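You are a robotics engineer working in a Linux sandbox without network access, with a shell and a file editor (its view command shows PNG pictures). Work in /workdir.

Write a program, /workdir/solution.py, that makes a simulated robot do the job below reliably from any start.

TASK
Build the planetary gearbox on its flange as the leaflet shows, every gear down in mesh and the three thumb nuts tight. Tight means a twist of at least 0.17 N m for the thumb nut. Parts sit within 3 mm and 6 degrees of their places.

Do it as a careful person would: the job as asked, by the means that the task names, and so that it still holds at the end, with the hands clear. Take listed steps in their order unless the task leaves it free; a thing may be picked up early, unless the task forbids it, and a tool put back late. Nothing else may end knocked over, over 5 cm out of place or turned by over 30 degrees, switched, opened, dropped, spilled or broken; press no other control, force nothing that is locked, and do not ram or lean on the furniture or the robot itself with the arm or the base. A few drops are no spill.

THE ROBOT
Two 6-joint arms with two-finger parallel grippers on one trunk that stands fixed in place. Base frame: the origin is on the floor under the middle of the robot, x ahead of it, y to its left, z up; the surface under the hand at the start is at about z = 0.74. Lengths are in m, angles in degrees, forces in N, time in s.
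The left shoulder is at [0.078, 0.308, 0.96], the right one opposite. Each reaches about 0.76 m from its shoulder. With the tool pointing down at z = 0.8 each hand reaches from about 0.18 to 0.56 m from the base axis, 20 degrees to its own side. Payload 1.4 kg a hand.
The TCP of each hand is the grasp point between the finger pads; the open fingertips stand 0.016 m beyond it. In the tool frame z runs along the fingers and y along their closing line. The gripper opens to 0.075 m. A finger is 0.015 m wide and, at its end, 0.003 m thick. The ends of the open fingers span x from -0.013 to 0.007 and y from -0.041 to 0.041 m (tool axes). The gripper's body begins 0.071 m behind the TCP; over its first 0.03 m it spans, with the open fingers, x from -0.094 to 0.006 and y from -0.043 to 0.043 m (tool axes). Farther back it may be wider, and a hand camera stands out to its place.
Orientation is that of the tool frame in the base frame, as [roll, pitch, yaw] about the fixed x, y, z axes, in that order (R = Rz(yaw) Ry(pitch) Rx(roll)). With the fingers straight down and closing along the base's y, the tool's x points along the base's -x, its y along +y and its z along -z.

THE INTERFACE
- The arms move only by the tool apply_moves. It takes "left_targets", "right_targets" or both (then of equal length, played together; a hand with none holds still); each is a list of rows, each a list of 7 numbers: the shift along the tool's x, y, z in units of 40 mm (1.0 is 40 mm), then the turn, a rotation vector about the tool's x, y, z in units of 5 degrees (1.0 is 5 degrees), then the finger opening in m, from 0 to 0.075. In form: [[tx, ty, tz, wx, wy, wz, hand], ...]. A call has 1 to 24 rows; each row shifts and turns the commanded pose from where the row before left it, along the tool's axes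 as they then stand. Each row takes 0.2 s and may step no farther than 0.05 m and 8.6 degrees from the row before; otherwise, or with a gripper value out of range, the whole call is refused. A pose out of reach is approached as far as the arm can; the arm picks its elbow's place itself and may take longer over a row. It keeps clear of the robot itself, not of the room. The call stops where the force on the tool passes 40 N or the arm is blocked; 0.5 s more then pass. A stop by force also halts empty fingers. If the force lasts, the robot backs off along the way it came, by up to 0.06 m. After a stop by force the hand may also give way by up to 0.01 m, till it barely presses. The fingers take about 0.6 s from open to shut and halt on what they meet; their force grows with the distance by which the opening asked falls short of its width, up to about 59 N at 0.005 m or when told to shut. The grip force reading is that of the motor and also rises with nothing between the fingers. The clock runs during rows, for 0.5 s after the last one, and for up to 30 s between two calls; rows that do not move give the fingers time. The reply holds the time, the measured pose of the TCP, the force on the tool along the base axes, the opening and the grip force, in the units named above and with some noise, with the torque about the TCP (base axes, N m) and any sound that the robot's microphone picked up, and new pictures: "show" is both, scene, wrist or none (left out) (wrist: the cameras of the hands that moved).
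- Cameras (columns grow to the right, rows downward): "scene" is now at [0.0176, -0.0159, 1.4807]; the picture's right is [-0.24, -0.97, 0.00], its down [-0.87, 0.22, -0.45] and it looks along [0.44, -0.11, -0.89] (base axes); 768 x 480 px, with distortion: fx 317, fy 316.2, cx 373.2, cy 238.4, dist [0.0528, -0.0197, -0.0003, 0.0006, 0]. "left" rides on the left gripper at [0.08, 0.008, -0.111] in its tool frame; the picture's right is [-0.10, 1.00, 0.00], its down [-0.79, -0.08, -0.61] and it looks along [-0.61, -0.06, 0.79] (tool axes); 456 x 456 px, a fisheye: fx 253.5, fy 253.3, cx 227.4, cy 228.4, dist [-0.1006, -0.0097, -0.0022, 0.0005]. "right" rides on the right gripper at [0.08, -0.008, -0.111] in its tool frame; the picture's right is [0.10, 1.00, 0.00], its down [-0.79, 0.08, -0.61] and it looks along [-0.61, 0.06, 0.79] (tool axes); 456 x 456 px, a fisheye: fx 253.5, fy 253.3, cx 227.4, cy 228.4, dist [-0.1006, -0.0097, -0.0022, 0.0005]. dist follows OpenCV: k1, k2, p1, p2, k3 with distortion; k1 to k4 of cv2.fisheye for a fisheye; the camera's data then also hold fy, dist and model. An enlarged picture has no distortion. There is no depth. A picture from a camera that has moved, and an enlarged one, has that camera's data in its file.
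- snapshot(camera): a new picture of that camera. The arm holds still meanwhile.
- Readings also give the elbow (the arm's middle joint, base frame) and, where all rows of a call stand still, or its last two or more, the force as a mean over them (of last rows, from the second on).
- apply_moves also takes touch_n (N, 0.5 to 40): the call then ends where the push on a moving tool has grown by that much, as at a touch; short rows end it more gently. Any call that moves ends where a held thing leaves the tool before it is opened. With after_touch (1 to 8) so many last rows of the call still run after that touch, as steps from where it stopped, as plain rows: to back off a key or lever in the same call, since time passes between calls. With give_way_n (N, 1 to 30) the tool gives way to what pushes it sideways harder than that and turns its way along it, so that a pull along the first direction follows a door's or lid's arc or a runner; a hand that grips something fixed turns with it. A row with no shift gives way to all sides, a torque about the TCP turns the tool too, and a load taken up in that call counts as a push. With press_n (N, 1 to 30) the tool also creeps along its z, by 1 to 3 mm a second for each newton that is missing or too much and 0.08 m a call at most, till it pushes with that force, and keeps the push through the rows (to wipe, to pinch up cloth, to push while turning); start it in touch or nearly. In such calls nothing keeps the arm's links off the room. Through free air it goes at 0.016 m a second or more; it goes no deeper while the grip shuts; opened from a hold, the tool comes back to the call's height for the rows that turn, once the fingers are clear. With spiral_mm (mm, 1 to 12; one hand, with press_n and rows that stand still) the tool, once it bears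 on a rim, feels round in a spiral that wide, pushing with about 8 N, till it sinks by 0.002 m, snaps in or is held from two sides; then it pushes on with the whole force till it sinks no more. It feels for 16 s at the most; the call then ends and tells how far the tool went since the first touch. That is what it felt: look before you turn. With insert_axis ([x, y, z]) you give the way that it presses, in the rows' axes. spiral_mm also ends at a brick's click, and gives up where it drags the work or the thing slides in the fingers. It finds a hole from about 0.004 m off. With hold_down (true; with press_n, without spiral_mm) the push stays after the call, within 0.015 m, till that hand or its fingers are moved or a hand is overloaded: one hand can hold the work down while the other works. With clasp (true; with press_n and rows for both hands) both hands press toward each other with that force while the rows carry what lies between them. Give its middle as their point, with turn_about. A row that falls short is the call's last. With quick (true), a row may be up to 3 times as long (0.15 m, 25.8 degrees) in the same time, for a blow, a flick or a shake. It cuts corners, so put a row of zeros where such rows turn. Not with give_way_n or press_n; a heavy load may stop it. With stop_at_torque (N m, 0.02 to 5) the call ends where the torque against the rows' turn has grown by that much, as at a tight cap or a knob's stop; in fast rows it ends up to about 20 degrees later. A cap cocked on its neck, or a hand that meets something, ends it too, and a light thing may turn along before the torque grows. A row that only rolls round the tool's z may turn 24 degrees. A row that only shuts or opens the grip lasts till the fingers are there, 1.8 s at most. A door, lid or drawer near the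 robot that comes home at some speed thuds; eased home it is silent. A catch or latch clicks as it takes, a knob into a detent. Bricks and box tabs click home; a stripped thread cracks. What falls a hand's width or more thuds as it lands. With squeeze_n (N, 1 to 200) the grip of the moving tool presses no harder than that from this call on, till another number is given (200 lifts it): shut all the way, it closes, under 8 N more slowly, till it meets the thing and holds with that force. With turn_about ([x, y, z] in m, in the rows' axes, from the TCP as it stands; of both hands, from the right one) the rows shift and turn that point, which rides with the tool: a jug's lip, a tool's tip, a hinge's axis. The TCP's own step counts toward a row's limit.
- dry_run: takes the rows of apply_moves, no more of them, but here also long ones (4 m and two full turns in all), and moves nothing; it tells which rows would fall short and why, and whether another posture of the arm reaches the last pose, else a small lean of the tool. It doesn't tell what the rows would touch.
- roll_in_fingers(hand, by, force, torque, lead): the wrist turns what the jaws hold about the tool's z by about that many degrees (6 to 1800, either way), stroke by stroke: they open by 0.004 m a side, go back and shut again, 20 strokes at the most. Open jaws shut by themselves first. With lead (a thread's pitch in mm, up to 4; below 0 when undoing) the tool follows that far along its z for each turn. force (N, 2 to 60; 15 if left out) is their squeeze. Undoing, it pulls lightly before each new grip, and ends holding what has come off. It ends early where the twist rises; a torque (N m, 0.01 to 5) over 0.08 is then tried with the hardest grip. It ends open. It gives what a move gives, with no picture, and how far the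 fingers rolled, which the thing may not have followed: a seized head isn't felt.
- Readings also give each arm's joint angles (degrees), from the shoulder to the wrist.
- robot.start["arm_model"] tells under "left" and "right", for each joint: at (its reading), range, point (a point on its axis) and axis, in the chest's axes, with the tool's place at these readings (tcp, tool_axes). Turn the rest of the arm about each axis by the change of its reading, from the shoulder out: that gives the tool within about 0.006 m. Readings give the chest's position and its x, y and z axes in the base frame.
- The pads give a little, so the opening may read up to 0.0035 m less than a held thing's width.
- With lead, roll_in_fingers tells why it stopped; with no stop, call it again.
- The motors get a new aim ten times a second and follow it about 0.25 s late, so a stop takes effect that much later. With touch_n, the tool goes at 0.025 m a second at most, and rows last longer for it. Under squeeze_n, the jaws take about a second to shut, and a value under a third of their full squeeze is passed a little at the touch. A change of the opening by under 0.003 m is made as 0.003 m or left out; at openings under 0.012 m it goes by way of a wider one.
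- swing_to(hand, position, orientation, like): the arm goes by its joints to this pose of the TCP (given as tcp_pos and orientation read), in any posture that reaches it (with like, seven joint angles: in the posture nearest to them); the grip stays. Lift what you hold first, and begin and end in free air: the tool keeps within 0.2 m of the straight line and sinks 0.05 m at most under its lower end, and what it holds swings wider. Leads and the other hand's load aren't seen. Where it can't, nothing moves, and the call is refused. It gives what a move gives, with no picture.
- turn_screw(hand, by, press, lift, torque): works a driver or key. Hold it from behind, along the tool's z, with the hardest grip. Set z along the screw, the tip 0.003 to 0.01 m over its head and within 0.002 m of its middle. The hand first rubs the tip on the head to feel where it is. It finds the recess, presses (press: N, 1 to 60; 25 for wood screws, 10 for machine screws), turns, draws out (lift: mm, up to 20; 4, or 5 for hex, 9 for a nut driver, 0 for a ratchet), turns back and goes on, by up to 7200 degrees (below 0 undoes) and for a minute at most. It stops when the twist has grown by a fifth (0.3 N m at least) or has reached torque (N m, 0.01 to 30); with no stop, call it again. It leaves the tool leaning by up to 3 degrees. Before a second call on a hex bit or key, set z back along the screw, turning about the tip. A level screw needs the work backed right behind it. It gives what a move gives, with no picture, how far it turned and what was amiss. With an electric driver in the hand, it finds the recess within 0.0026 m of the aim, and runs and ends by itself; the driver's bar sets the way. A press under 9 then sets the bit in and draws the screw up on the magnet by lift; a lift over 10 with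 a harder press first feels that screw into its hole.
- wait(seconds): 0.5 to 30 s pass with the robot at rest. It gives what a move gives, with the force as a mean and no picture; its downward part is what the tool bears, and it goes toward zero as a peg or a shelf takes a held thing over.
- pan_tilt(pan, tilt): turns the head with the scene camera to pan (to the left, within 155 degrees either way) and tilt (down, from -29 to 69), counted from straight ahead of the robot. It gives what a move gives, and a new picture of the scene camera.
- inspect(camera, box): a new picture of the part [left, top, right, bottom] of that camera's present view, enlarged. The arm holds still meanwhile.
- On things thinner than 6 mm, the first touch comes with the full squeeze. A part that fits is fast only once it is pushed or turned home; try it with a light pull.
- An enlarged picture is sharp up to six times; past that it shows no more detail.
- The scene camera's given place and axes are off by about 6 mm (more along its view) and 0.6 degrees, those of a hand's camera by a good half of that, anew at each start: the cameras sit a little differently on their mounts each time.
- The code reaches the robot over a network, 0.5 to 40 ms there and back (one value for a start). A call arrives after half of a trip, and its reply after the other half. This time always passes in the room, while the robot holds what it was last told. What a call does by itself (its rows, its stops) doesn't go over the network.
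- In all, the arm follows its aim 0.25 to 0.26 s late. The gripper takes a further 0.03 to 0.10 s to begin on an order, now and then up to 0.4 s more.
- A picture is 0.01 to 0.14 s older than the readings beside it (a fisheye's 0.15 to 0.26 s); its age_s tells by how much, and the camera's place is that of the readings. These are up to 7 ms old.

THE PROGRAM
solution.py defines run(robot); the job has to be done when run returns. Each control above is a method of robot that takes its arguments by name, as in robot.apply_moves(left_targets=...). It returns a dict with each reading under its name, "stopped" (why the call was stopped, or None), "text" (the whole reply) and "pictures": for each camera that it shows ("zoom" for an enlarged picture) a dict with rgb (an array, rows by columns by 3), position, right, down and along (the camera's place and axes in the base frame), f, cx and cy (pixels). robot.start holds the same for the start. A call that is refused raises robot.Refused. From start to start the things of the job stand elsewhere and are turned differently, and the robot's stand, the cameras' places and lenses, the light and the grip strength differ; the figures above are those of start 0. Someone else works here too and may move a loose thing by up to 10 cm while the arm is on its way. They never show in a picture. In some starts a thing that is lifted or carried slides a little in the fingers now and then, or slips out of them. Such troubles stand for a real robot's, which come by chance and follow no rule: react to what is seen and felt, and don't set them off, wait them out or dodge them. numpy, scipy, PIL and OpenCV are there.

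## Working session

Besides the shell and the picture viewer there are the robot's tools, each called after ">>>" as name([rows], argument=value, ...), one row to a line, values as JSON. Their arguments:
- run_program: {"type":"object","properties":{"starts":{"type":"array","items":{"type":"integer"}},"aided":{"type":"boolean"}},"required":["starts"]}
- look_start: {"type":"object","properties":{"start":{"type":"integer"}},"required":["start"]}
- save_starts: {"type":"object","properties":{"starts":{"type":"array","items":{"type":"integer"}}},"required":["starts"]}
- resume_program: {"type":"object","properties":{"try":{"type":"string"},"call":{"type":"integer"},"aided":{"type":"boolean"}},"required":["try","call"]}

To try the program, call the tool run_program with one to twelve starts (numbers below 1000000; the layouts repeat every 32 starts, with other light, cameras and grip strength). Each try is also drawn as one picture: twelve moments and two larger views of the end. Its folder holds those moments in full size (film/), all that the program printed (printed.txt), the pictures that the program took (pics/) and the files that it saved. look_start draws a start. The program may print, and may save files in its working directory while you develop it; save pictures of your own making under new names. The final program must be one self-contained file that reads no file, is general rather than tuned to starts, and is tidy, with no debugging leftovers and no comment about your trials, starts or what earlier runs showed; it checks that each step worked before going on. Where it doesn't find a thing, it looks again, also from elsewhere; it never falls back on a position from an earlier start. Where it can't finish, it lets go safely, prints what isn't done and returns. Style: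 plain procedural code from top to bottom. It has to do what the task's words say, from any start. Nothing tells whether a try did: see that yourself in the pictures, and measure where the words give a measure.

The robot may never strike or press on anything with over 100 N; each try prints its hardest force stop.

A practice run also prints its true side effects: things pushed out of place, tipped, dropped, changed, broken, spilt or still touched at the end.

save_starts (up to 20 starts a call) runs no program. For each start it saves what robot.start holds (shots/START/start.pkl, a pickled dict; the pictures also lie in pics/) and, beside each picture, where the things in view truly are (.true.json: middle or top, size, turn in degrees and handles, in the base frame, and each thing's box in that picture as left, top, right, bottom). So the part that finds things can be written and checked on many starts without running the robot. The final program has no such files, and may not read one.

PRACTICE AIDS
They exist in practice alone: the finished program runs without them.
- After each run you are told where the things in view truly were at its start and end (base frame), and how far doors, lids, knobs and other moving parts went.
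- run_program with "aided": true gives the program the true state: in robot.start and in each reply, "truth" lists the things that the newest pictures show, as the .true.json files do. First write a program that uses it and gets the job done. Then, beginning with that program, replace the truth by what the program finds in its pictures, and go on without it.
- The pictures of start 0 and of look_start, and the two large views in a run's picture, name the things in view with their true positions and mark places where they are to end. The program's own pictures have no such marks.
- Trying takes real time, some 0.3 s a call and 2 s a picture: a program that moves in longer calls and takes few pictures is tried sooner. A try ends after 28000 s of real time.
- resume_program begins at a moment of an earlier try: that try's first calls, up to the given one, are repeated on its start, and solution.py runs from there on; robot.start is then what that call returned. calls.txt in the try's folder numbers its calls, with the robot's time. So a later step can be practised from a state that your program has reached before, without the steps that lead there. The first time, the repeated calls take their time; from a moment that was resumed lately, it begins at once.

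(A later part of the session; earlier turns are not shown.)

```bash
cd /workdir && cat src/30_shapes.py src/35_parts.py
```

```text
# ---------------------------------------------------------------- shapes: edges to look for, and solids that hide them

def shape():
    return {"points": [], "tangents": [], "walls": [], "tubes": [], "hulls": [], "bulk": []}


def add_circle(s, radius, z, at=(0, 0), span=(0, 2 * np.pi)):
    count = int(np.clip(radius * 7, 24, 150) * (span[1] - span[0]) / (2 * np.pi)) + 1
    a = span[0] + (np.arange(count) + 0.5) / count * (span[1] - span[0])
    s["points"].append(np.c_[at[0] + radius * np.cos(a), at[1] + radius * np.sin(a), np.full(count, z)])
    s["tangents"].append(np.c_[-np.sin(a), np.cos(a), np.zeros(count)])


def add_line(s, corners, pitch=1.2):
    corners = np.array(corners, float)
    for a, b in zip(corners, corners[1:]):
        count = max(1, int(norm(b - a) / pitch))
        s["points"].append(a + np.outer((np.arange(count) + 0.5) / count, b - a))
        s["tangents"].append(np.tile(unit(b - a), (count, 1)))


def add_tube(s, radius, low, high, at=(0, 0), bore=0.0, wall=True):
    s["tubes"].append((at[0], at[1], bore, radius, low, high))
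    if wall:
        s["walls"].append((at[0], at[1], radius, low, high))
        s["bulk"].append((at[0], at[1], radius, low, high))


def add_hull(s, corners):
    planes = np.unique(np.round(ConvexHull(corners).equations, 4), axis=0)
    middle = np.mean(corners, axis=0)
    s["hulls"].append((planes, middle, norm(np.array(corners) - middle).max()))


def finished(s):
    """Joins the edges up, and spreads points over the bulk's walls for keeping clear of it."""
    skin = [[x, y, 0] + polar(radius, a, z) for x, y, radius, low, high in s["bulk"]
            for a in np.linspace(0, 2 * np.pi, max(6, int(radius * 1.5)) if radius else 1, endpoint=False)
            for z in np.linspace(low, high, int(np.ceil((high - low) / 6)) + 1)]
    return dict(s, points=np.vstack(s["points"]), tangents=np.vstack(s["tangents"]), skin=np.array(skin))


def outline(s, eye):
    """Points and tangents of a shape's edges, with the outlines of its round walls as seen from eye."""
    points, tangents = [s["points"]], [s["tangents"]]
    for x, y, radius, low, high in s["walls"]:
        away = np.hypot(eye[0] - x, eye[1] - y)
        if away > radius * 1.05:
            z = np.arange(low + 0.6, high - 0.4, 1.0 if high - low < 35 else 2.0)
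            for side in (-1, 1):
                a = np.arctan2(eye[1] - y, eye[0] - x) + side * np.arccos(radius / away)
                points.append(np.outer(z, UP) + [x, y, 0] + polar(radius, a))
                tangents.append(np.tile(UP, (len(z), 1)))
    return np.vstack(points), np.vstack(tangents)


def within_radius(P, D, x, y, radius):
    """Where the rays P + t D enter and leave an upright cylinder."""
    ox, oy = P[:, 0] - x, P[:, 1] - y
    a = D[:, 0] ** 2 + D[:, 1] ** 2 + 1e-12
    b = ox * D[:, 0] + oy * D[:, 1]
    square = b * b - a * (ox * ox + oy * oy - radius * radius)
    root = np.sqrt(np.maximum(square, 0))
    return (-b - root) / a, (-b + root) / a


def hidden_by(s, P, eye, grow=-0.12):
    """Which of the points P the shape, grown by so much, hides from eye (all in the shape's frame)."""
    D = eye - P
    rise = np.where(np.abs(D[:, 2]) < 1e-9, 1e-9, D[:, 2])
    hidden = np.zeros(len(P), bool)
    for x, y, bore, radius, low, high in s["tubes"]:
        t0, t1 = (low - grow - P[:, 2]) / rise, (high + grow - P[:, 2]) / rise
        enter, leave = within_radius(P, D, x, y, radius + grow)
        enter = np.maximum(np.maximum(enter, np.minimum(t0, t1)), 0)
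        leave = np.minimum(np.minimum(leave, np.maximum(t0, t1)), 1)
        hit = leave > enter
        if bore > 0:
            first, last = within_radius(P, D, x, y, bore - grow)
            hit &= (enter < first) | (leave > last)
        hidden |= hit
    ray = unit(D)
    for planes, middle, size in s["hulls"]:
        to = middle - P
        near = np.flatnonzero(~hidden & ((to * to).sum(1) - (to * ray).sum(1) ** 2 < (size + max(grow, 0)) ** 2))
        if len(near):
            depth = P[near] @ planes[:, :3].T + planes[:, 3] - grow
            rate = D[near] @ planes[:, :3].T
            t = -depth / np.where(np.abs(rate) < 1e-9, 1e-9, rate)
            enter = np.where(rate < 0, t, 0).max(1).clip(0)
            hidden[near] = np.where(rate >= 0, t, 1).min(1).clip(None, 1) > enter
    return hidden


FINGER = np.array([  # height along the tool, back edge, front edge, inner face, outer face
    [16, -2.2, 6.5, 0, 2.4], [11, -8.1, 6.55, 0, 3.56], [6, -12.6, 6.6, 0, 4.37], [0, -17.9, 6.65, 0.07, 5.42],
    [-8, -25.1, 6.7, 0.57, 6.73], [-14, -30.4, 6.75, 0.92, 8.06], [-24, -39.3, 6.85, 1.5, 12.25],
    [-36, -50, 6.95, 2.17, 17.13], [-52, -72, 7, 3, 24], [-64, -94, 7, 3, 25]])


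@functools.lru_cache(maxsize=None)
def gripper_shape(width):
    s = shape()
    for side in (1, -1):
        corners = np.array([[(x, side * (width / 2 + y), z) for x in (back, front) for y in (inner, outer)]
                            for z, back, front, inner, outer in FINGER])
        for k in (0, 2, 3):
            add_line(s, corners[:8, k], 0.8)
        add_line(s, [(5.8, side * (width / 2 + y), 16) for y in (0.5, 2.0)], 0.25)
        for first, last in ((0, 3), (3, 5), (5, 7), (7, 9)):
            add_hull(s, corners[first:last + 1].reshape(-1, 3))
    add_hull(s, [(x, y, z) for x in (-94, 8) for y in (-48, 48) for z in (-62, -100)])
    return finished(s)


# ---------------------------------------------------------------- the parts, each in a frame at the middle of its underside

THIRDS = np.array([0, 120, 240]) * DEG
STUD_RADIUS, STUD_TOP, PIN_RADIUS, STAGE_HEIGHT = 49.0, 103.0, 24.0, 26.0


def add_disc(s, radius, low, high, bore=0.0):
    add_tube(s, radius, low, high, bore=bore)
    add_circle(s, radius, low)
    add_circle(s, radius, high)


def add_pin(s, radius, low, high, chamfer, at=(0, 0)):
    add_tube(s, radius, low, high - 1.3 * chamfer, at)
    add_tube(s, radius - chamfer, high - 1.3 * chamfer, high, at, wall=False)
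    add_circle(s, radius - chamfer, high, at)
    add_circle(s, radius, low, at)
    s["bulk"].append((at[0], at[1], radius - chamfer, high - 1, high))


def add_gear(s, high, bore=0.0):
    """Twelve teeth with pointed ends."""
    add_tube(s, 9.7, 0, high, bore=bore, wall=False)
    s["bulk"].append((0, 0, 13.5, 0, high))
    flank = [(9.2, -1.65), (11, -1.65), (13.5, -0.4), (13.5, 0.4), (11, 1.65), (9.2, 1.65)]
    end = [(9.2, -0.8), (12.8, 0), (9.2, 0.8)]
    for a in np.arange(12) * 30 * DEG:
        T = upright(yaw=a)
        add_hull(s, apply(T, [(x, y, z) for x, y in flank for z in (2, high - 2)] + [(x, y, z) for x, y in end for z in (0, high)]))
        add_line(s, apply(T, [(9.9, -0.9, high), (13.4, 0, high), (9.9, 0.9, high)]))
        add_line(s, apply(T, [(13.55, 0, 3), (13.55, 0, high - 3)]), 4.0)
        add_circle(s, 9.8, high, span=(a + 7 * DEG, a + 23 * DEG))


def add_lugged_wall(s, high, solid):
    s["walls"].append((0, 0, 44, 0, high))
    s["bulk"].append((0, 0, 44, 0, high))
    for a in THIRDS:
        at, T = polar(STUD_RADIUS, a), upright(yaw=a)
        for z in (0, high):
            add_circle(s, 8, z, at, (a - 80 * DEG, a + 80 * DEG))
            add_circle(s, 44, z, span=(a + 11.8 * DEG, a + 108.2 * DEG))
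            for side in (1, -1):
                add_line(s, apply(T, [(50.4, side * 7.88, z), (43.1, side * 9, z)]))
        add_circle(s, 2.82, high, at)
        s["bulk"].append((at[0], at[1], 8.5, 0, high))
        if solid:
            add_tube(s, 8, 0, high, at, bore=2.8)
            add_hull(s, apply(T, [(x, side * y, z) for x, y in ((43.1, 9), (46.2, 8)) for side in (1, -1) for z in (0, high)]))


def part_shape(kind):
    s = dict(shape(), kind=kind)
    if kind == "flange":
        add_disc(s, 60, 0, 20, bore=14.9)
        add_tube(s, 15, 0, 9.8, bore=10, wall=False)
        for radius, z in ((15.2, 20), (10.05, 9.8)):
            add_circle(s, radius, z)
        for a in THIRDS:
            add_pin(s, 2.5, 20, STUD_TOP, 1.0, polar(STUD_RADIUS, a))
    if kind == "bush":
        add_disc(s, 18.9, 9.6, 17.6, bore=8.3)
        add_tube(s, 14.6, 0, 9.6, bore=8.3)
        add_circle(s, 9.55, 17.6)
        add_circle(s, 14.6, 0.8)
        add_circle(s, 8.3, 0)
    if kind in ("blue", "orange"):
        low = 22 if kind == "blue" else 16
        add_disc(s, 28.87, low, low + 8)
        for a in THIRDS:
            add_pin(s, 4, low + 8, low + 24, 1.45, polar(PIN_RADIUS, a))
        add_tube(s, 7.9, 0, low) if kind == "blue" else add_gear(s, low)
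    if kind == "ring":
        add_lugged_wall(s, 26, True)
        add_tube(s, 44, 0, 26, bore=38.4, wall=False)
        add_tube(s, 43, 14, 24, bore=35.5, wall=False)
        s["bulk"].append((0, 0, 34.5, 14, 26))
        for a in np.arange(5, 360, 10) * DEG:
            add_line(s, apply(upright(yaw=a), [(38.2, -0.8, 26), (34.8, 0, 26), (38.2, 0.8, 26)]), 1.4)
            add_circle(s, 38.35, 26, span=(a + 2.5 * DEG, a + 7.5 * DEG))
    if kind == "cover":
        add_lugged_wall(s, 15, False)
        add_disc(s, 13, 15, 27, bore=5.4)
        add_circle(s, 5.44, 27)
    if kind in ("planet", "planet's hub"):
        add_circle(s, 5.2, 18.1)
        add_circle(s, 4.25, 17.05)
    if kind == "planet":
        add_gear(s, 18, 4.25)
    if kind == "planet's hub":
        add_tube(s, 9.7, 0, 18, bore=4.25, wall=False)
        add_circle(s, 9.8, 18)
        s["bulk"].append((0, 0, 13.5, 0, 18))
    if kind == "red":
        add_gear(s, 18)
        add_pin(s, 4.95, 18, 48.1, 1.55)
    if kind == "nut":
        add_disc(s, 11.8, 3.8, 12.8, bore=2.8)
        add_disc(s, 7.45, 0, 3.8)
        for z in (0, 12.8):
            add_circle(s, 2.8, z)
    if kind == "stud's tip":
        add_pin(s, 2.5, -5, 0, 1.0)
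    if kind == "holder":
        corners = np.array([polar(20 * 2 ** 0.5, a * DEG) for a in range(45, 406, 90)])
        for scale, z in ((1, 0), (1, 27), (0.4, 27)):
            add_line(s, corners * scale + z * UP)
        for corner in corners[:4]:
            add_line(s, [corner, corner + 27 * UP])
            s["bulk"].append((corner[0] * 0.7, corner[1] * 0.7, 8, 0, 27))
        add_hull(s, np.vstack([corners, corners + 27 * UP]))
        s["bulk"].append((0, 0, 20, 0, 27))
    if kind == "leaflet":
        add_line(s, [(0, 210, 1), (0, -210, 1), (148.5, -210, 257), (148.5, 210, 257), (0, 210, 1)], 5.0)
        s["bulk"] += [(148.5 * (1 + side * share), y, 0, 257 * (1 - share), 257 * (1 - share))
                      for y in np.linspace(-210, 210, 36) for share in np.linspace(0, 1, 25) for side in (-1, 1) if side < 0 or abs(y) > 200]
    return finished(s)


COUNT = {"flange": 1, "bush": 1, "blue": 1, "orange": 1, "ring": 2, "planet": 6, "red": 1, "cover": 1, "nut": 3, "holder": 1, "leaflet": 1}
# The turn after which a part looks the same again; round ones have none.
PERIOD = {"flange": 120, "blue": 120, "orange": 120, "ring": 120, "cover": 120, "planet": 30, "red": 30, "holder": 90}
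SHAPES = {kind: part_shape(kind) for kind in COUNT}
HUB, TIP = part_shape("planet's hub"), part_shape("stud's tip")
SIZE = {kind: norm(s["skin"][:, :2]).max() for kind, s in SHAPES.items()}
HEIGHT = {kind: s["skin"][:, 2].max() for kind, s in SHAPES.items()}
things = []


def add_thing(kind, T):
    things.append({"kind": kind, "T": T, "where": "table"})
    return things[-1]


def the(kind, where=None):
    return [thing for thing in things if thing["kind"] == kind and where in (None, thing["where"])]


def stack():
    return [thing for thing in things if thing["where"] == "stack"]


def middle_of(thing):
    return apply(thing["T"], UP * HEIGHT[thing["kind"]] / 2)


def fixed_on(thing):
    return [member for member in stack() if thing["kind"] == "flange" and member["kind"] in ("bush", "ring", "cover")]


def group_of(thing):
    """A thing's shape, for the flange also those of what is fixed on it, each with its place in the thing's frame."""
    return [(SHAPES[member["kind"]], inverse(thing["T"]) @ member["T"]) for member in [thing] + fixed_on(thing)]


def move_thing(thing, T):
    for member in stack() if thing["kind"] == "flange" else []:
        member["T"] = T @ inverse(thing["T"]) @ member["T"]
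    thing["T"] = T


def neighbours(thing):
    """The shapes and poses of what may hide a thing."""
    return [(SHAPES[other["kind"]], other["T"]) for other in things
            if other["where"] != "hand" and norm(other["T"][:2, 3] - thing["T"][:2, 3]) < 130
            and not any(other is own for own in [thing] + fixed_on(thing))]
```

```bash
cd /workdir && cat src/40_fit.py src/50_look.py
```

```text
# ---------------------------------------------------------------- fitting shapes to the edges in pictures

def project(view, P):
    """Pixels of points given in the frame in which view["pose"] is the camera's pose."""
    C = (P - view["pose"][:3, 3]) @ view["pose"][:3, :3]
    depth = np.maximum(C[..., 2], 1e-6)
    x, y = C[..., 0] / depth, C[..., 1] / depth
    d = view["dist"]
    if view["model"] == "fisheye":
        r = np.hypot(C[..., 0], C[..., 1]) + 1e-9
        a = np.arctan2(r, C[..., 2])
        scale = a * (1 + d[0] * a ** 2 + d[1] * a ** 4 + d[2] * a ** 6 + d[3] * a ** 8) / r
        scale = np.where(a < 1.3, scale, 1e3)
        x, y = C[..., 0] * scale, C[..., 1] * scale
    elif view["model"] == "radial":
        r2 = np.minimum(x * x + y * y, 2.5)
        k = 1 + d[0] * r2 + d[1] * r2 ** 2 + d[4] * r2 ** 3
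        x, y = x * k + 2 * d[2] * x * y + d[3] * (r2 + 2 * x * x), y * k + d[2] * (r2 + 2 * y * y) + 2 * d[3] * x * y
    return np.stack([view["f"] * x + view["cx"], view["fy"] * y + view["cy"]], -1)


def make_view(picture, pose=None):
    axes = Rotation.from_matrix(np.array([picture["right"], picture["down"], picture["along"]]).T).as_matrix()
    given = frame(np.array(picture["position"]) * 1000, axes)
    image = np.asarray(picture["rgb"], np.float32)
    fine = np.abs(cv2.Sobel(cv2.GaussianBlur(image, (0, 0), 0.9), cv2.CV_32F, 1, 0, ksize=1)) / 2
    return {"given": given, "pose": given if pose is None else pose, "image": image, "f": picture["f"],
            "fy": picture.get("fy", picture["f"]), "cx": picture["cx"], "cy": picture["cy"],
            "model": picture.get("model"), "dist": picture.get("dist"), "blockers": [], "unexplained": [1] * 8,
            "noise": max(0.35, float(np.percentile(norm(fine), 35)))}


def in_picture(view, pixels, margin=3):
    rows, columns = view["image"].shape[:2]
    return ((pixels[..., 0] > margin) & (pixels[..., 0] < columns - 1 - margin)
            & (pixels[..., 1] > margin) & (pixels[..., 1] < rows - 1 - margin))


def sample(image, pixels):
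    grid = np.ascontiguousarray(pixels.reshape(-1, pixels.shape[-2], 2), np.float32)
    values = cv2.remap(image, grid, None, cv2.INTER_LINEAR, borderMode=cv2.BORDER_REPLICATE)
    return values.reshape(pixels.shape[:-1] + image.shape[2:])


def seen(view, P, bodies):
    """Which points are in the picture and hidden neither by the bodies nor by the view's own blockers."""
    eye = view["pose"][:3, 3]
    free = in_picture(view, project(view, P))
    for s, T, grow in [(s, T, -0.12) for s, T in bodies] + view["blockers"]:
        back = inverse(T)
        free[free] = ~hidden_by(s, apply(back, P[free]), apply(back, eye), grow)
    return free


def visible_edges(view, group, T, others=()):
    """The edges that a view shows of a rigid group of (shape, place in T), in the frame of T."""
    points, tangents = [], []
    for s, place in group:
        P, D = outline(s, apply(inverse(T @ place), view["pose"][:3, 3]))
        points.append(apply(place, P))
        tangents.append(D @ place[:3, :3].T)
    P, D = np.vstack(points), np.vstack(tangents)
    free = seen(view, apply(T, P), [(s, T @ place) for s, place in group] + list(others))
    return P[free], D[free]


def pixels_and_normals(view, T, P, D):
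    pixels = project(view, apply(T, P))
    along = unit(project(view, apply(T, P + 0.05 * D)) - pixels)
    return pixels, along[:, ::-1] * [1, -1]


def scale_at(view, p):
    """Pixels per mm."""
    return view["f"] / norm(p - view["pose"][:3, 3])


def find_edges(view, pixels, normals, reach):
    """For each model point, the offset along its normal of the likeliest edge, and that edge's strength (0 to 1)."""
    half = int(np.ceil(reach)) + 3
    steps = np.arange(-half, half + 1.0)
    line = pixels[:, None] + steps[:, None] * normals[:, None]
    sideways = (normals[:, ::-1] * [1, -1])[:, None]
    profile = sum(sample(view["image"], line + k * sideways) for k in (-2, -1, 0, 1, 2)) / 5
    slope = norm((profile[:, 3:-1] - profile[:, 1:-3]) * 0.3 + (profile[:, 4:] - profile[:, :-4]) * 0.1)
    before, here, after = slope[:, :-2], slope[:, 1:-1], slope[:, 2:]
    offset = steps[3:-3] + 0.5 * (before - after) / np.minimum(before - 2 * here + after, -1e-6)
    excess = np.maximum(here - 1.2 * view["noise"], 0)
    strength = excess / (excess + 2.0 + view["noise"]) * ((here >= before) & (here > after))
    best = (strength * np.exp(-0.5 * (offset / (0.7 * reach)) ** 2)).argmax(1)
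    rows = np.arange(len(pixels))
    return offset[rows, best].clip(-half, half), strength[rows, best]


def covariance(spread):
    return spread if np.ndim(spread) == 2 else np.diag(np.square(spread, dtype=float))


def refine(views, group, T, prior, spread, others=(), reach=1.5, slack=1e-5):
    """Pulls the pose T of a group onto the edges in the views, held by a prior pose with the given spread.

    Its size may be off by the share slack. Returns the pose, the share of its edges that are confirmed, and the pose's covariance."""
    stiffness = np.diag(np.r_[np.zeros(6), slack ** -2])
    stiffness[:6, :6] = np.linalg.inv(covariance(spread))
    support = 0.0
    for stage, fraction in enumerate((1, 1, 0.7, 0.5, 0.35, 0.25, 0.15, 0.1, 0.1)):
        if stage % 4 == 0:
            edges = [visible_edges(view, group, T, others) for view in views]
        rows, misses, strengths, widths, scales = [], [], [], [], []
        for view, (P, D) in zip(views, edges):
            if len(P) == 0:
                continue
            pixels, normals = pixels_and_normals(view, T, P, D)
            width = max(2.0, reach * fraction * scale_at(view, T[:3, 3]))
            miss, strength = find_edges(view, pixels, normals, width)
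            rows.append(np.stack([((project(view, apply(nudged(T, d[:6]), P * (1 + d[6]))) - pixels) * normals).sum(1) / d.sum()
                                  for d in np.diag([0.01] * 3 + [1e-4] * 4)], 1))
            misses.append(miss)
            strengths.append(strength)
            widths.append(np.full(len(P), width))
            scales.append(np.full(len(P), scale_at(view, T[:3, 3])))
        if sum(map(len, misses)) < 12:
            return T, 0.0, covariance(spread)
        J, miss, strength, width, scale = map(np.concatenate, (rows, misses, strengths, widths, scales))
        step = np.zeros(7)
        for _ in range(4):
            weight = strength / (1 + ((miss - J @ step) / (0.3 * width)) ** 2) ** 2 / (0.9 * width) ** 2
            H = J.T @ (J * weight[:, None]) + stiffness
            step = np.linalg.solve(H, J.T @ (weight * miss) + stiffness[:, :6] @ difference(prior, T))
        T = nudged(T, step[:6])
        support = np.mean(np.minimum(2 * strength, 1) * np.exp(-0.5 * ((miss - J @ step) / np.maximum(0.9, 0.19 * scale)) ** 2))
    return T, float(support), np.linalg.inv(H)[:6, :6]


def direction_of(normals):
    return np.round(np.arctan2(normals[:, 1], normals[:, 0]) / (np.pi / 8)).astype(int) % 8


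def edge_maps(view, blur):
    """For eight directions, how much each pixel looks like an edge across that direction, widened by blur pixels."""
    key = ("maps", round(blur))
    if key not in view:
        smooth = cv2.GaussianBlur(view["image"], (0, 0), 1.0)
        gx, gy = (cv2.Sobel(smooth, cv2.CV_32F, dx, 1 - dx) / 8 for dx in (1, 0))
        xx, xy, yy = (cv2.GaussianBlur((a * b).sum(2), (0, 0), 0.8) for a, b in ((gx, gx), (gx, gy), (gy, gy)))
        maps = []
        for a, unexplained in zip(np.arange(8) * np.pi / 8, view["unexplained"]):
            across = (xx + yy + np.cos(2 * a) * (xx - yy)) / 2 + np.sin(2 * a) * xy
            edge = np.sqrt(across.clip(0)) - 1.6 * np.sqrt((xx + yy - across).clip(0)) - 0.5 * view["noise"]
            edge = (unexplained * edge.clip(0) / (edge.clip(0) + 1.5 + view["noise"])).astype(np.float32)
            if key[1] >= 1:
                edge = cv2.dilate(edge, cv2.getStructuringElement(cv2.MORPH_ELLIPSE, (2 * (key[1] // 2) + 1,) * 2))
                edge = cv2.GaussianBlur(edge, (0, 0), 0.5 * key[1])
            maps.append(edge)
        view[key] = np.array(maps)
    return view[key]


def sweep(views, group, poses, shifts, step, others=()):
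    """Scores of the group at each of the poses, moved by each of the shifts."""
    scores = np.zeros((len(poses), len(shifts)))
    for i, U in enumerate(poses):
        count = 0
        for view in views:
            P, D = visible_edges(view, group, U, others)
            if len(P) == 0:
                continue
            pick = np.linspace(0, len(P) - 1, min(len(P), 260)).astype(int)
            way = direction_of(pixels_and_normals(view, U, P[pick], D[pick])[1])
            maps = edge_maps(view, 0.6 * step * scale_at(view, U[:3, 3]))
            for first in range(0, len(shifts), 200):
                pixels = project(view, apply(U, P[pick]) + shifts[first:first + 200, None])
                inside = in_picture(view, pixels, 0)
                pixels = (pixels * inside[..., None] + 0.5).astype(int)
                scores[i, first:first + 200] += (maps[way, pixels[..., 1], pixels[..., 0]] * inside).mean(1) * len(P)
            count += len(P)
        scores[i] /= max(count, 30)
    return scores


def disc_of_shifts(radius, step, heights=(0,)):
    line = np.arange(-np.ceil(radius / step), np.ceil(radius / step) + 1) * step
    grid = np.stack(np.meshgrid(line, line, np.array(heights, float)), -1).reshape(-1, 3)
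    return grid[norm(grid[:, :2]) <= radius + 0.01]


def spun(T, reach, step):
    """T turned about its own axis, up to reach either way."""
    count = int(reach / step + 0.5)
    return [T @ upright(yaw=k * reach / max(count, 1)) for k in range(-count, count + 1)]


def candidates(views, group, poses, shifts, step, spread, others, tries):
    """Sweeps round the poses and refines the best few distinct candidates."""
    scores = sweep(views, group, poses, shifts, step, others if norm(shifts[:, :2]).max() < 29 else ())
    fits = []
    for _ in range(tries):
        i, j = np.unravel_index(scores.argmax(), scores.shape)
        if scores[i, j] <= 0:
            break
        start = shifted(poses[i], shifts[j])
        prior = shifted(start, [0, 0, -shifts[j][2]])
        fits.append(refine(views, group, start, prior, spread, others, reach=max(1.0, 1.2 * step)))
        scores[max(0, i - 1):i + 2, norm(shifts - shifts[j]) < 2.3 * step] = 0
    return fits


def search(views, group, poses, shifts, step, spread, others=(), tries=3):
    fits = candidates(views, group, poses, shifts, step, spread, others, tries)
    return max(fits, key=lambda fit: fit[1], default=(poses[0], 0.0, covariance(spread)))


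# ---------------------------------------------------------------- looking with a hand's camera

LEAST_SUPPORT = 0.55


def zoom_box(view, p, half, least):
    rows, columns = view["image"].shape[:2]
    size = np.array([columns, rows])
    reach = size / rows * np.clip(half * scale_at(view, p), least, rows / 2 - 1)
    middle = np.clip(project(view, p), reach, size - reach)
    return [int(round(x)) for x in (*(middle - reach), *(middle + reach))]


def look(arm, p, half):
    """An enlarged picture of what lies within half of the point p."""
    hand = arm["hand"]
    box = zoom_box(dict(arm["lens"], pose=tool_now(arm) @ arm["mount"]), p, half, 38)
    reply = arm["robot"].inspect(camera=hand, box=box)
    view = make_view(reply["pictures"]["zoom"])
    trace_picture(hand, reply)  #DBG
    view["number"] = CUR["pic"]  #DBG
    return posed(arm, view)


def posed(arm, view):
    """Sets a view's pose, and what of the hand is in its way, from the arm as it stands."""
    tool = tool_now(arm)
    view["pose"] = tool @ arm["mount"]
    view["blockers"] = [(gripper_shape(round(arm["width"])), tool, 0.9)]
    if arm["held"]:
        view["blockers"].append((SHAPES[arm["held"]["kind"]], tool @ arm["hold"], 0.9))
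    return view


def calibrate_mount(arm):
    """Finds how the camera sits on the hand from the outline of the fingers at two openings."""
    views, groups = [], []
    for opening in (60, 25):
        relax(arm, 6, opening)
        views.append(dict(look(arm, apply(tool_now(arm), [-8, 0, -6]), opening / 2 + 24), pose=arm["given mount"], blockers=[]))
        groups.append([(gripper_shape(arm["width"]), np.eye(4))])
    shifts = np.stack(np.meshgrid(*[np.arange(-9, 9.1, 1.0)] * 3), -1).reshape(-1, 3)
    scores = sum(sweep([view], group, [np.eye(4)], shifts, 1.5)[0] for view, group in zip(views, groups))
    T, prior = frame(shifts[scores.argmax()]), np.eye(4)
    loose = np.array([4, 4, 4, 0.3 * DEG, 0.3 * DEG, 0.3 * DEG])
    for _ in range(2):
        first, first_support, spread = refine(views[:1], groups[0], T, prior, loose)
        T, support, _ = refine(views[1:], groups[1], first, first, spread)
    trace("mount", arm["hand"], difference(T, np.eye(4)) / SC, first_support, support)  #DBG
    arm["mount"] = inverse(T) @ arm["given mount"]
    return min(first_support, support) > 0.5


def expected_spread(arm, T):
    """How the fit of the landmark at T depends on the arm's errors, and the covariance that it is expected to have."""
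    J = jacobian(arm, arm["now"], T[:3, 3])
    H = np.c_[-J @ error_terms(arm, arm["now"]), -np.eye(6)[:, :3], np.eye(6)]
    unmodelled = J @ np.diag(np.square(np.array([0.1, 0.05, 0.05, 0.08, 0.08, 0.1]) * DEG)) @ J.T
    return H, H @ arm["doubt"] @ H.T + unmodelled + covariance([0.25, 0.25, 0.25, 0.1 * DEG, 0.1 * DEG, 0.1 * DEG])


def set_landmark(arm, thing, shift, yaw):
    arm["landmark"] = thing
    arm["errors"][14:], arm["doubt"][14:], arm["doubt"][:, 14:] = 0, 0, 0
    arm["doubt"][14:, 14:] = covariance([shift, shift, *ERROR_SPREAD[16:19], yaw])


def landmark_pose(arm):
    """Where the arm expects its landmark: the table's height and slope, as the arm finds them, differ from place to place."""
    return nudged(arm["landmark"]["T"], arm["errors"][14:])


def fit_landmark(arm, view, radius):
    """Finds the landmark, which stands on the table, in a view within radius of where it is thought to be."""
    thing, T = arm["landmark"], landmark_pose(arm)
    spread = expected_spread(arm, T)[1]
    step = np.clip(radius / 6, 1.2, max(2.0, SIZE[thing["kind"]] / 13))
    layer = max(4.0, 3 * step)
    layers = int(2.5 * np.sqrt(spread[2, 2]) / layer)
    turning = min(2.5 * np.sqrt(spread[5, 5]), PERIOD.get(thing["kind"], 0) / 2 * DEG)
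    shifts = disc_of_shifts(radius, step, np.arange(-layers, layers + 1) * layer)
    loose = spread + covariance([radius / 2, radius / 2, 0, 0, 0, turning / 2])
    fits = [refine([view], group_of(thing), T, T, loose, neighbours(thing), 2.0),
            search([view], group_of(thing), spun(T, turning, step / SIZE[thing["kind"]]), shifts, step, loose, neighbours(thing))]
    T, support, _ = max(fits, key=lambda fit: fit[1])
    return refine([view], group_of(thing), T, landmark_pose(arm), loose, neighbours(thing), 1.0)[:2]


def locate(arm, thing, radius=8.0, view=None):
    """Measures a thing on the table in a picture, and from it the arm's own errors. Returns the view, or None."""
    if arm["landmark"] is not thing:
        set_landmark(arm, thing, 3.0, 5 * DEG)
    radius = max(radius, 2.5 * np.sqrt(np.trace(expected_spread(arm, thing["T"])[1][:2, :2])))
    view = view or look(arm, middle_of(thing), max(SIZE[thing["kind"]], HEIGHT[thing["kind"]] * 0.6) + radius)
    T, support = fit_landmark(arm, view, radius)
    if thing["kind"] not in PERIOD:
        T = T @ upright(yaw=yaw_of(inverse(T) @ thing["T"]))
    H, spread = expected_spread(arm, thing["T"])
    miss = difference(T, landmark_pose(arm))
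    surprise = miss @ np.linalg.solve(spread, miss)
    trace("locate", arm["hand"], thing["kind"], "sup", support, "miss", miss / SC, "surprise", float(surprise), "radius", float(radius))  #DBG
    trace_fit(view, group_of(thing), T, neighbours(thing), support)  #DBG
    if support < LEAST_SUPPORT:
        return None
    flat = np.array([1, 1, 0, 0, 0, 1])
    if surprise > 30:
        move_thing(thing, nudged(thing["T"], miss * flat))
        set_landmark(arm, thing, 10.0, 10 * DEG)
        H, spread = expected_spread(arm, thing["T"])
    T, support, after = refine([view], group_of(thing), T, landmark_pose(arm), spread, neighbours(thing), 0.8, 0.1 / SIZE[thing["kind"]])
    gain = arm["doubt"] @ H.T @ np.linalg.inv(spread)
    arm["errors"] += gain @ difference(T, landmark_pose(arm))
    arm["doubt"] += covariance(0.01 * ERROR_SPREAD) - gain @ (spread - after) @ gain.T
    move_thing(thing, nudged(thing["T"], arm["errors"][14:] * flat))
    arm["errors"][14:] *= 1 - flat
    before = view["pose"]
    view["seen at"] = posed(arm, view)["pose"] @ inverse(before) @ T
    trace("   left", difference(view["seen at"], thing["T"]) / SC, "T", thing["T"][:2, 3], yaw_of(thing["T"]) / DEG)  #DBG
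    return view
```

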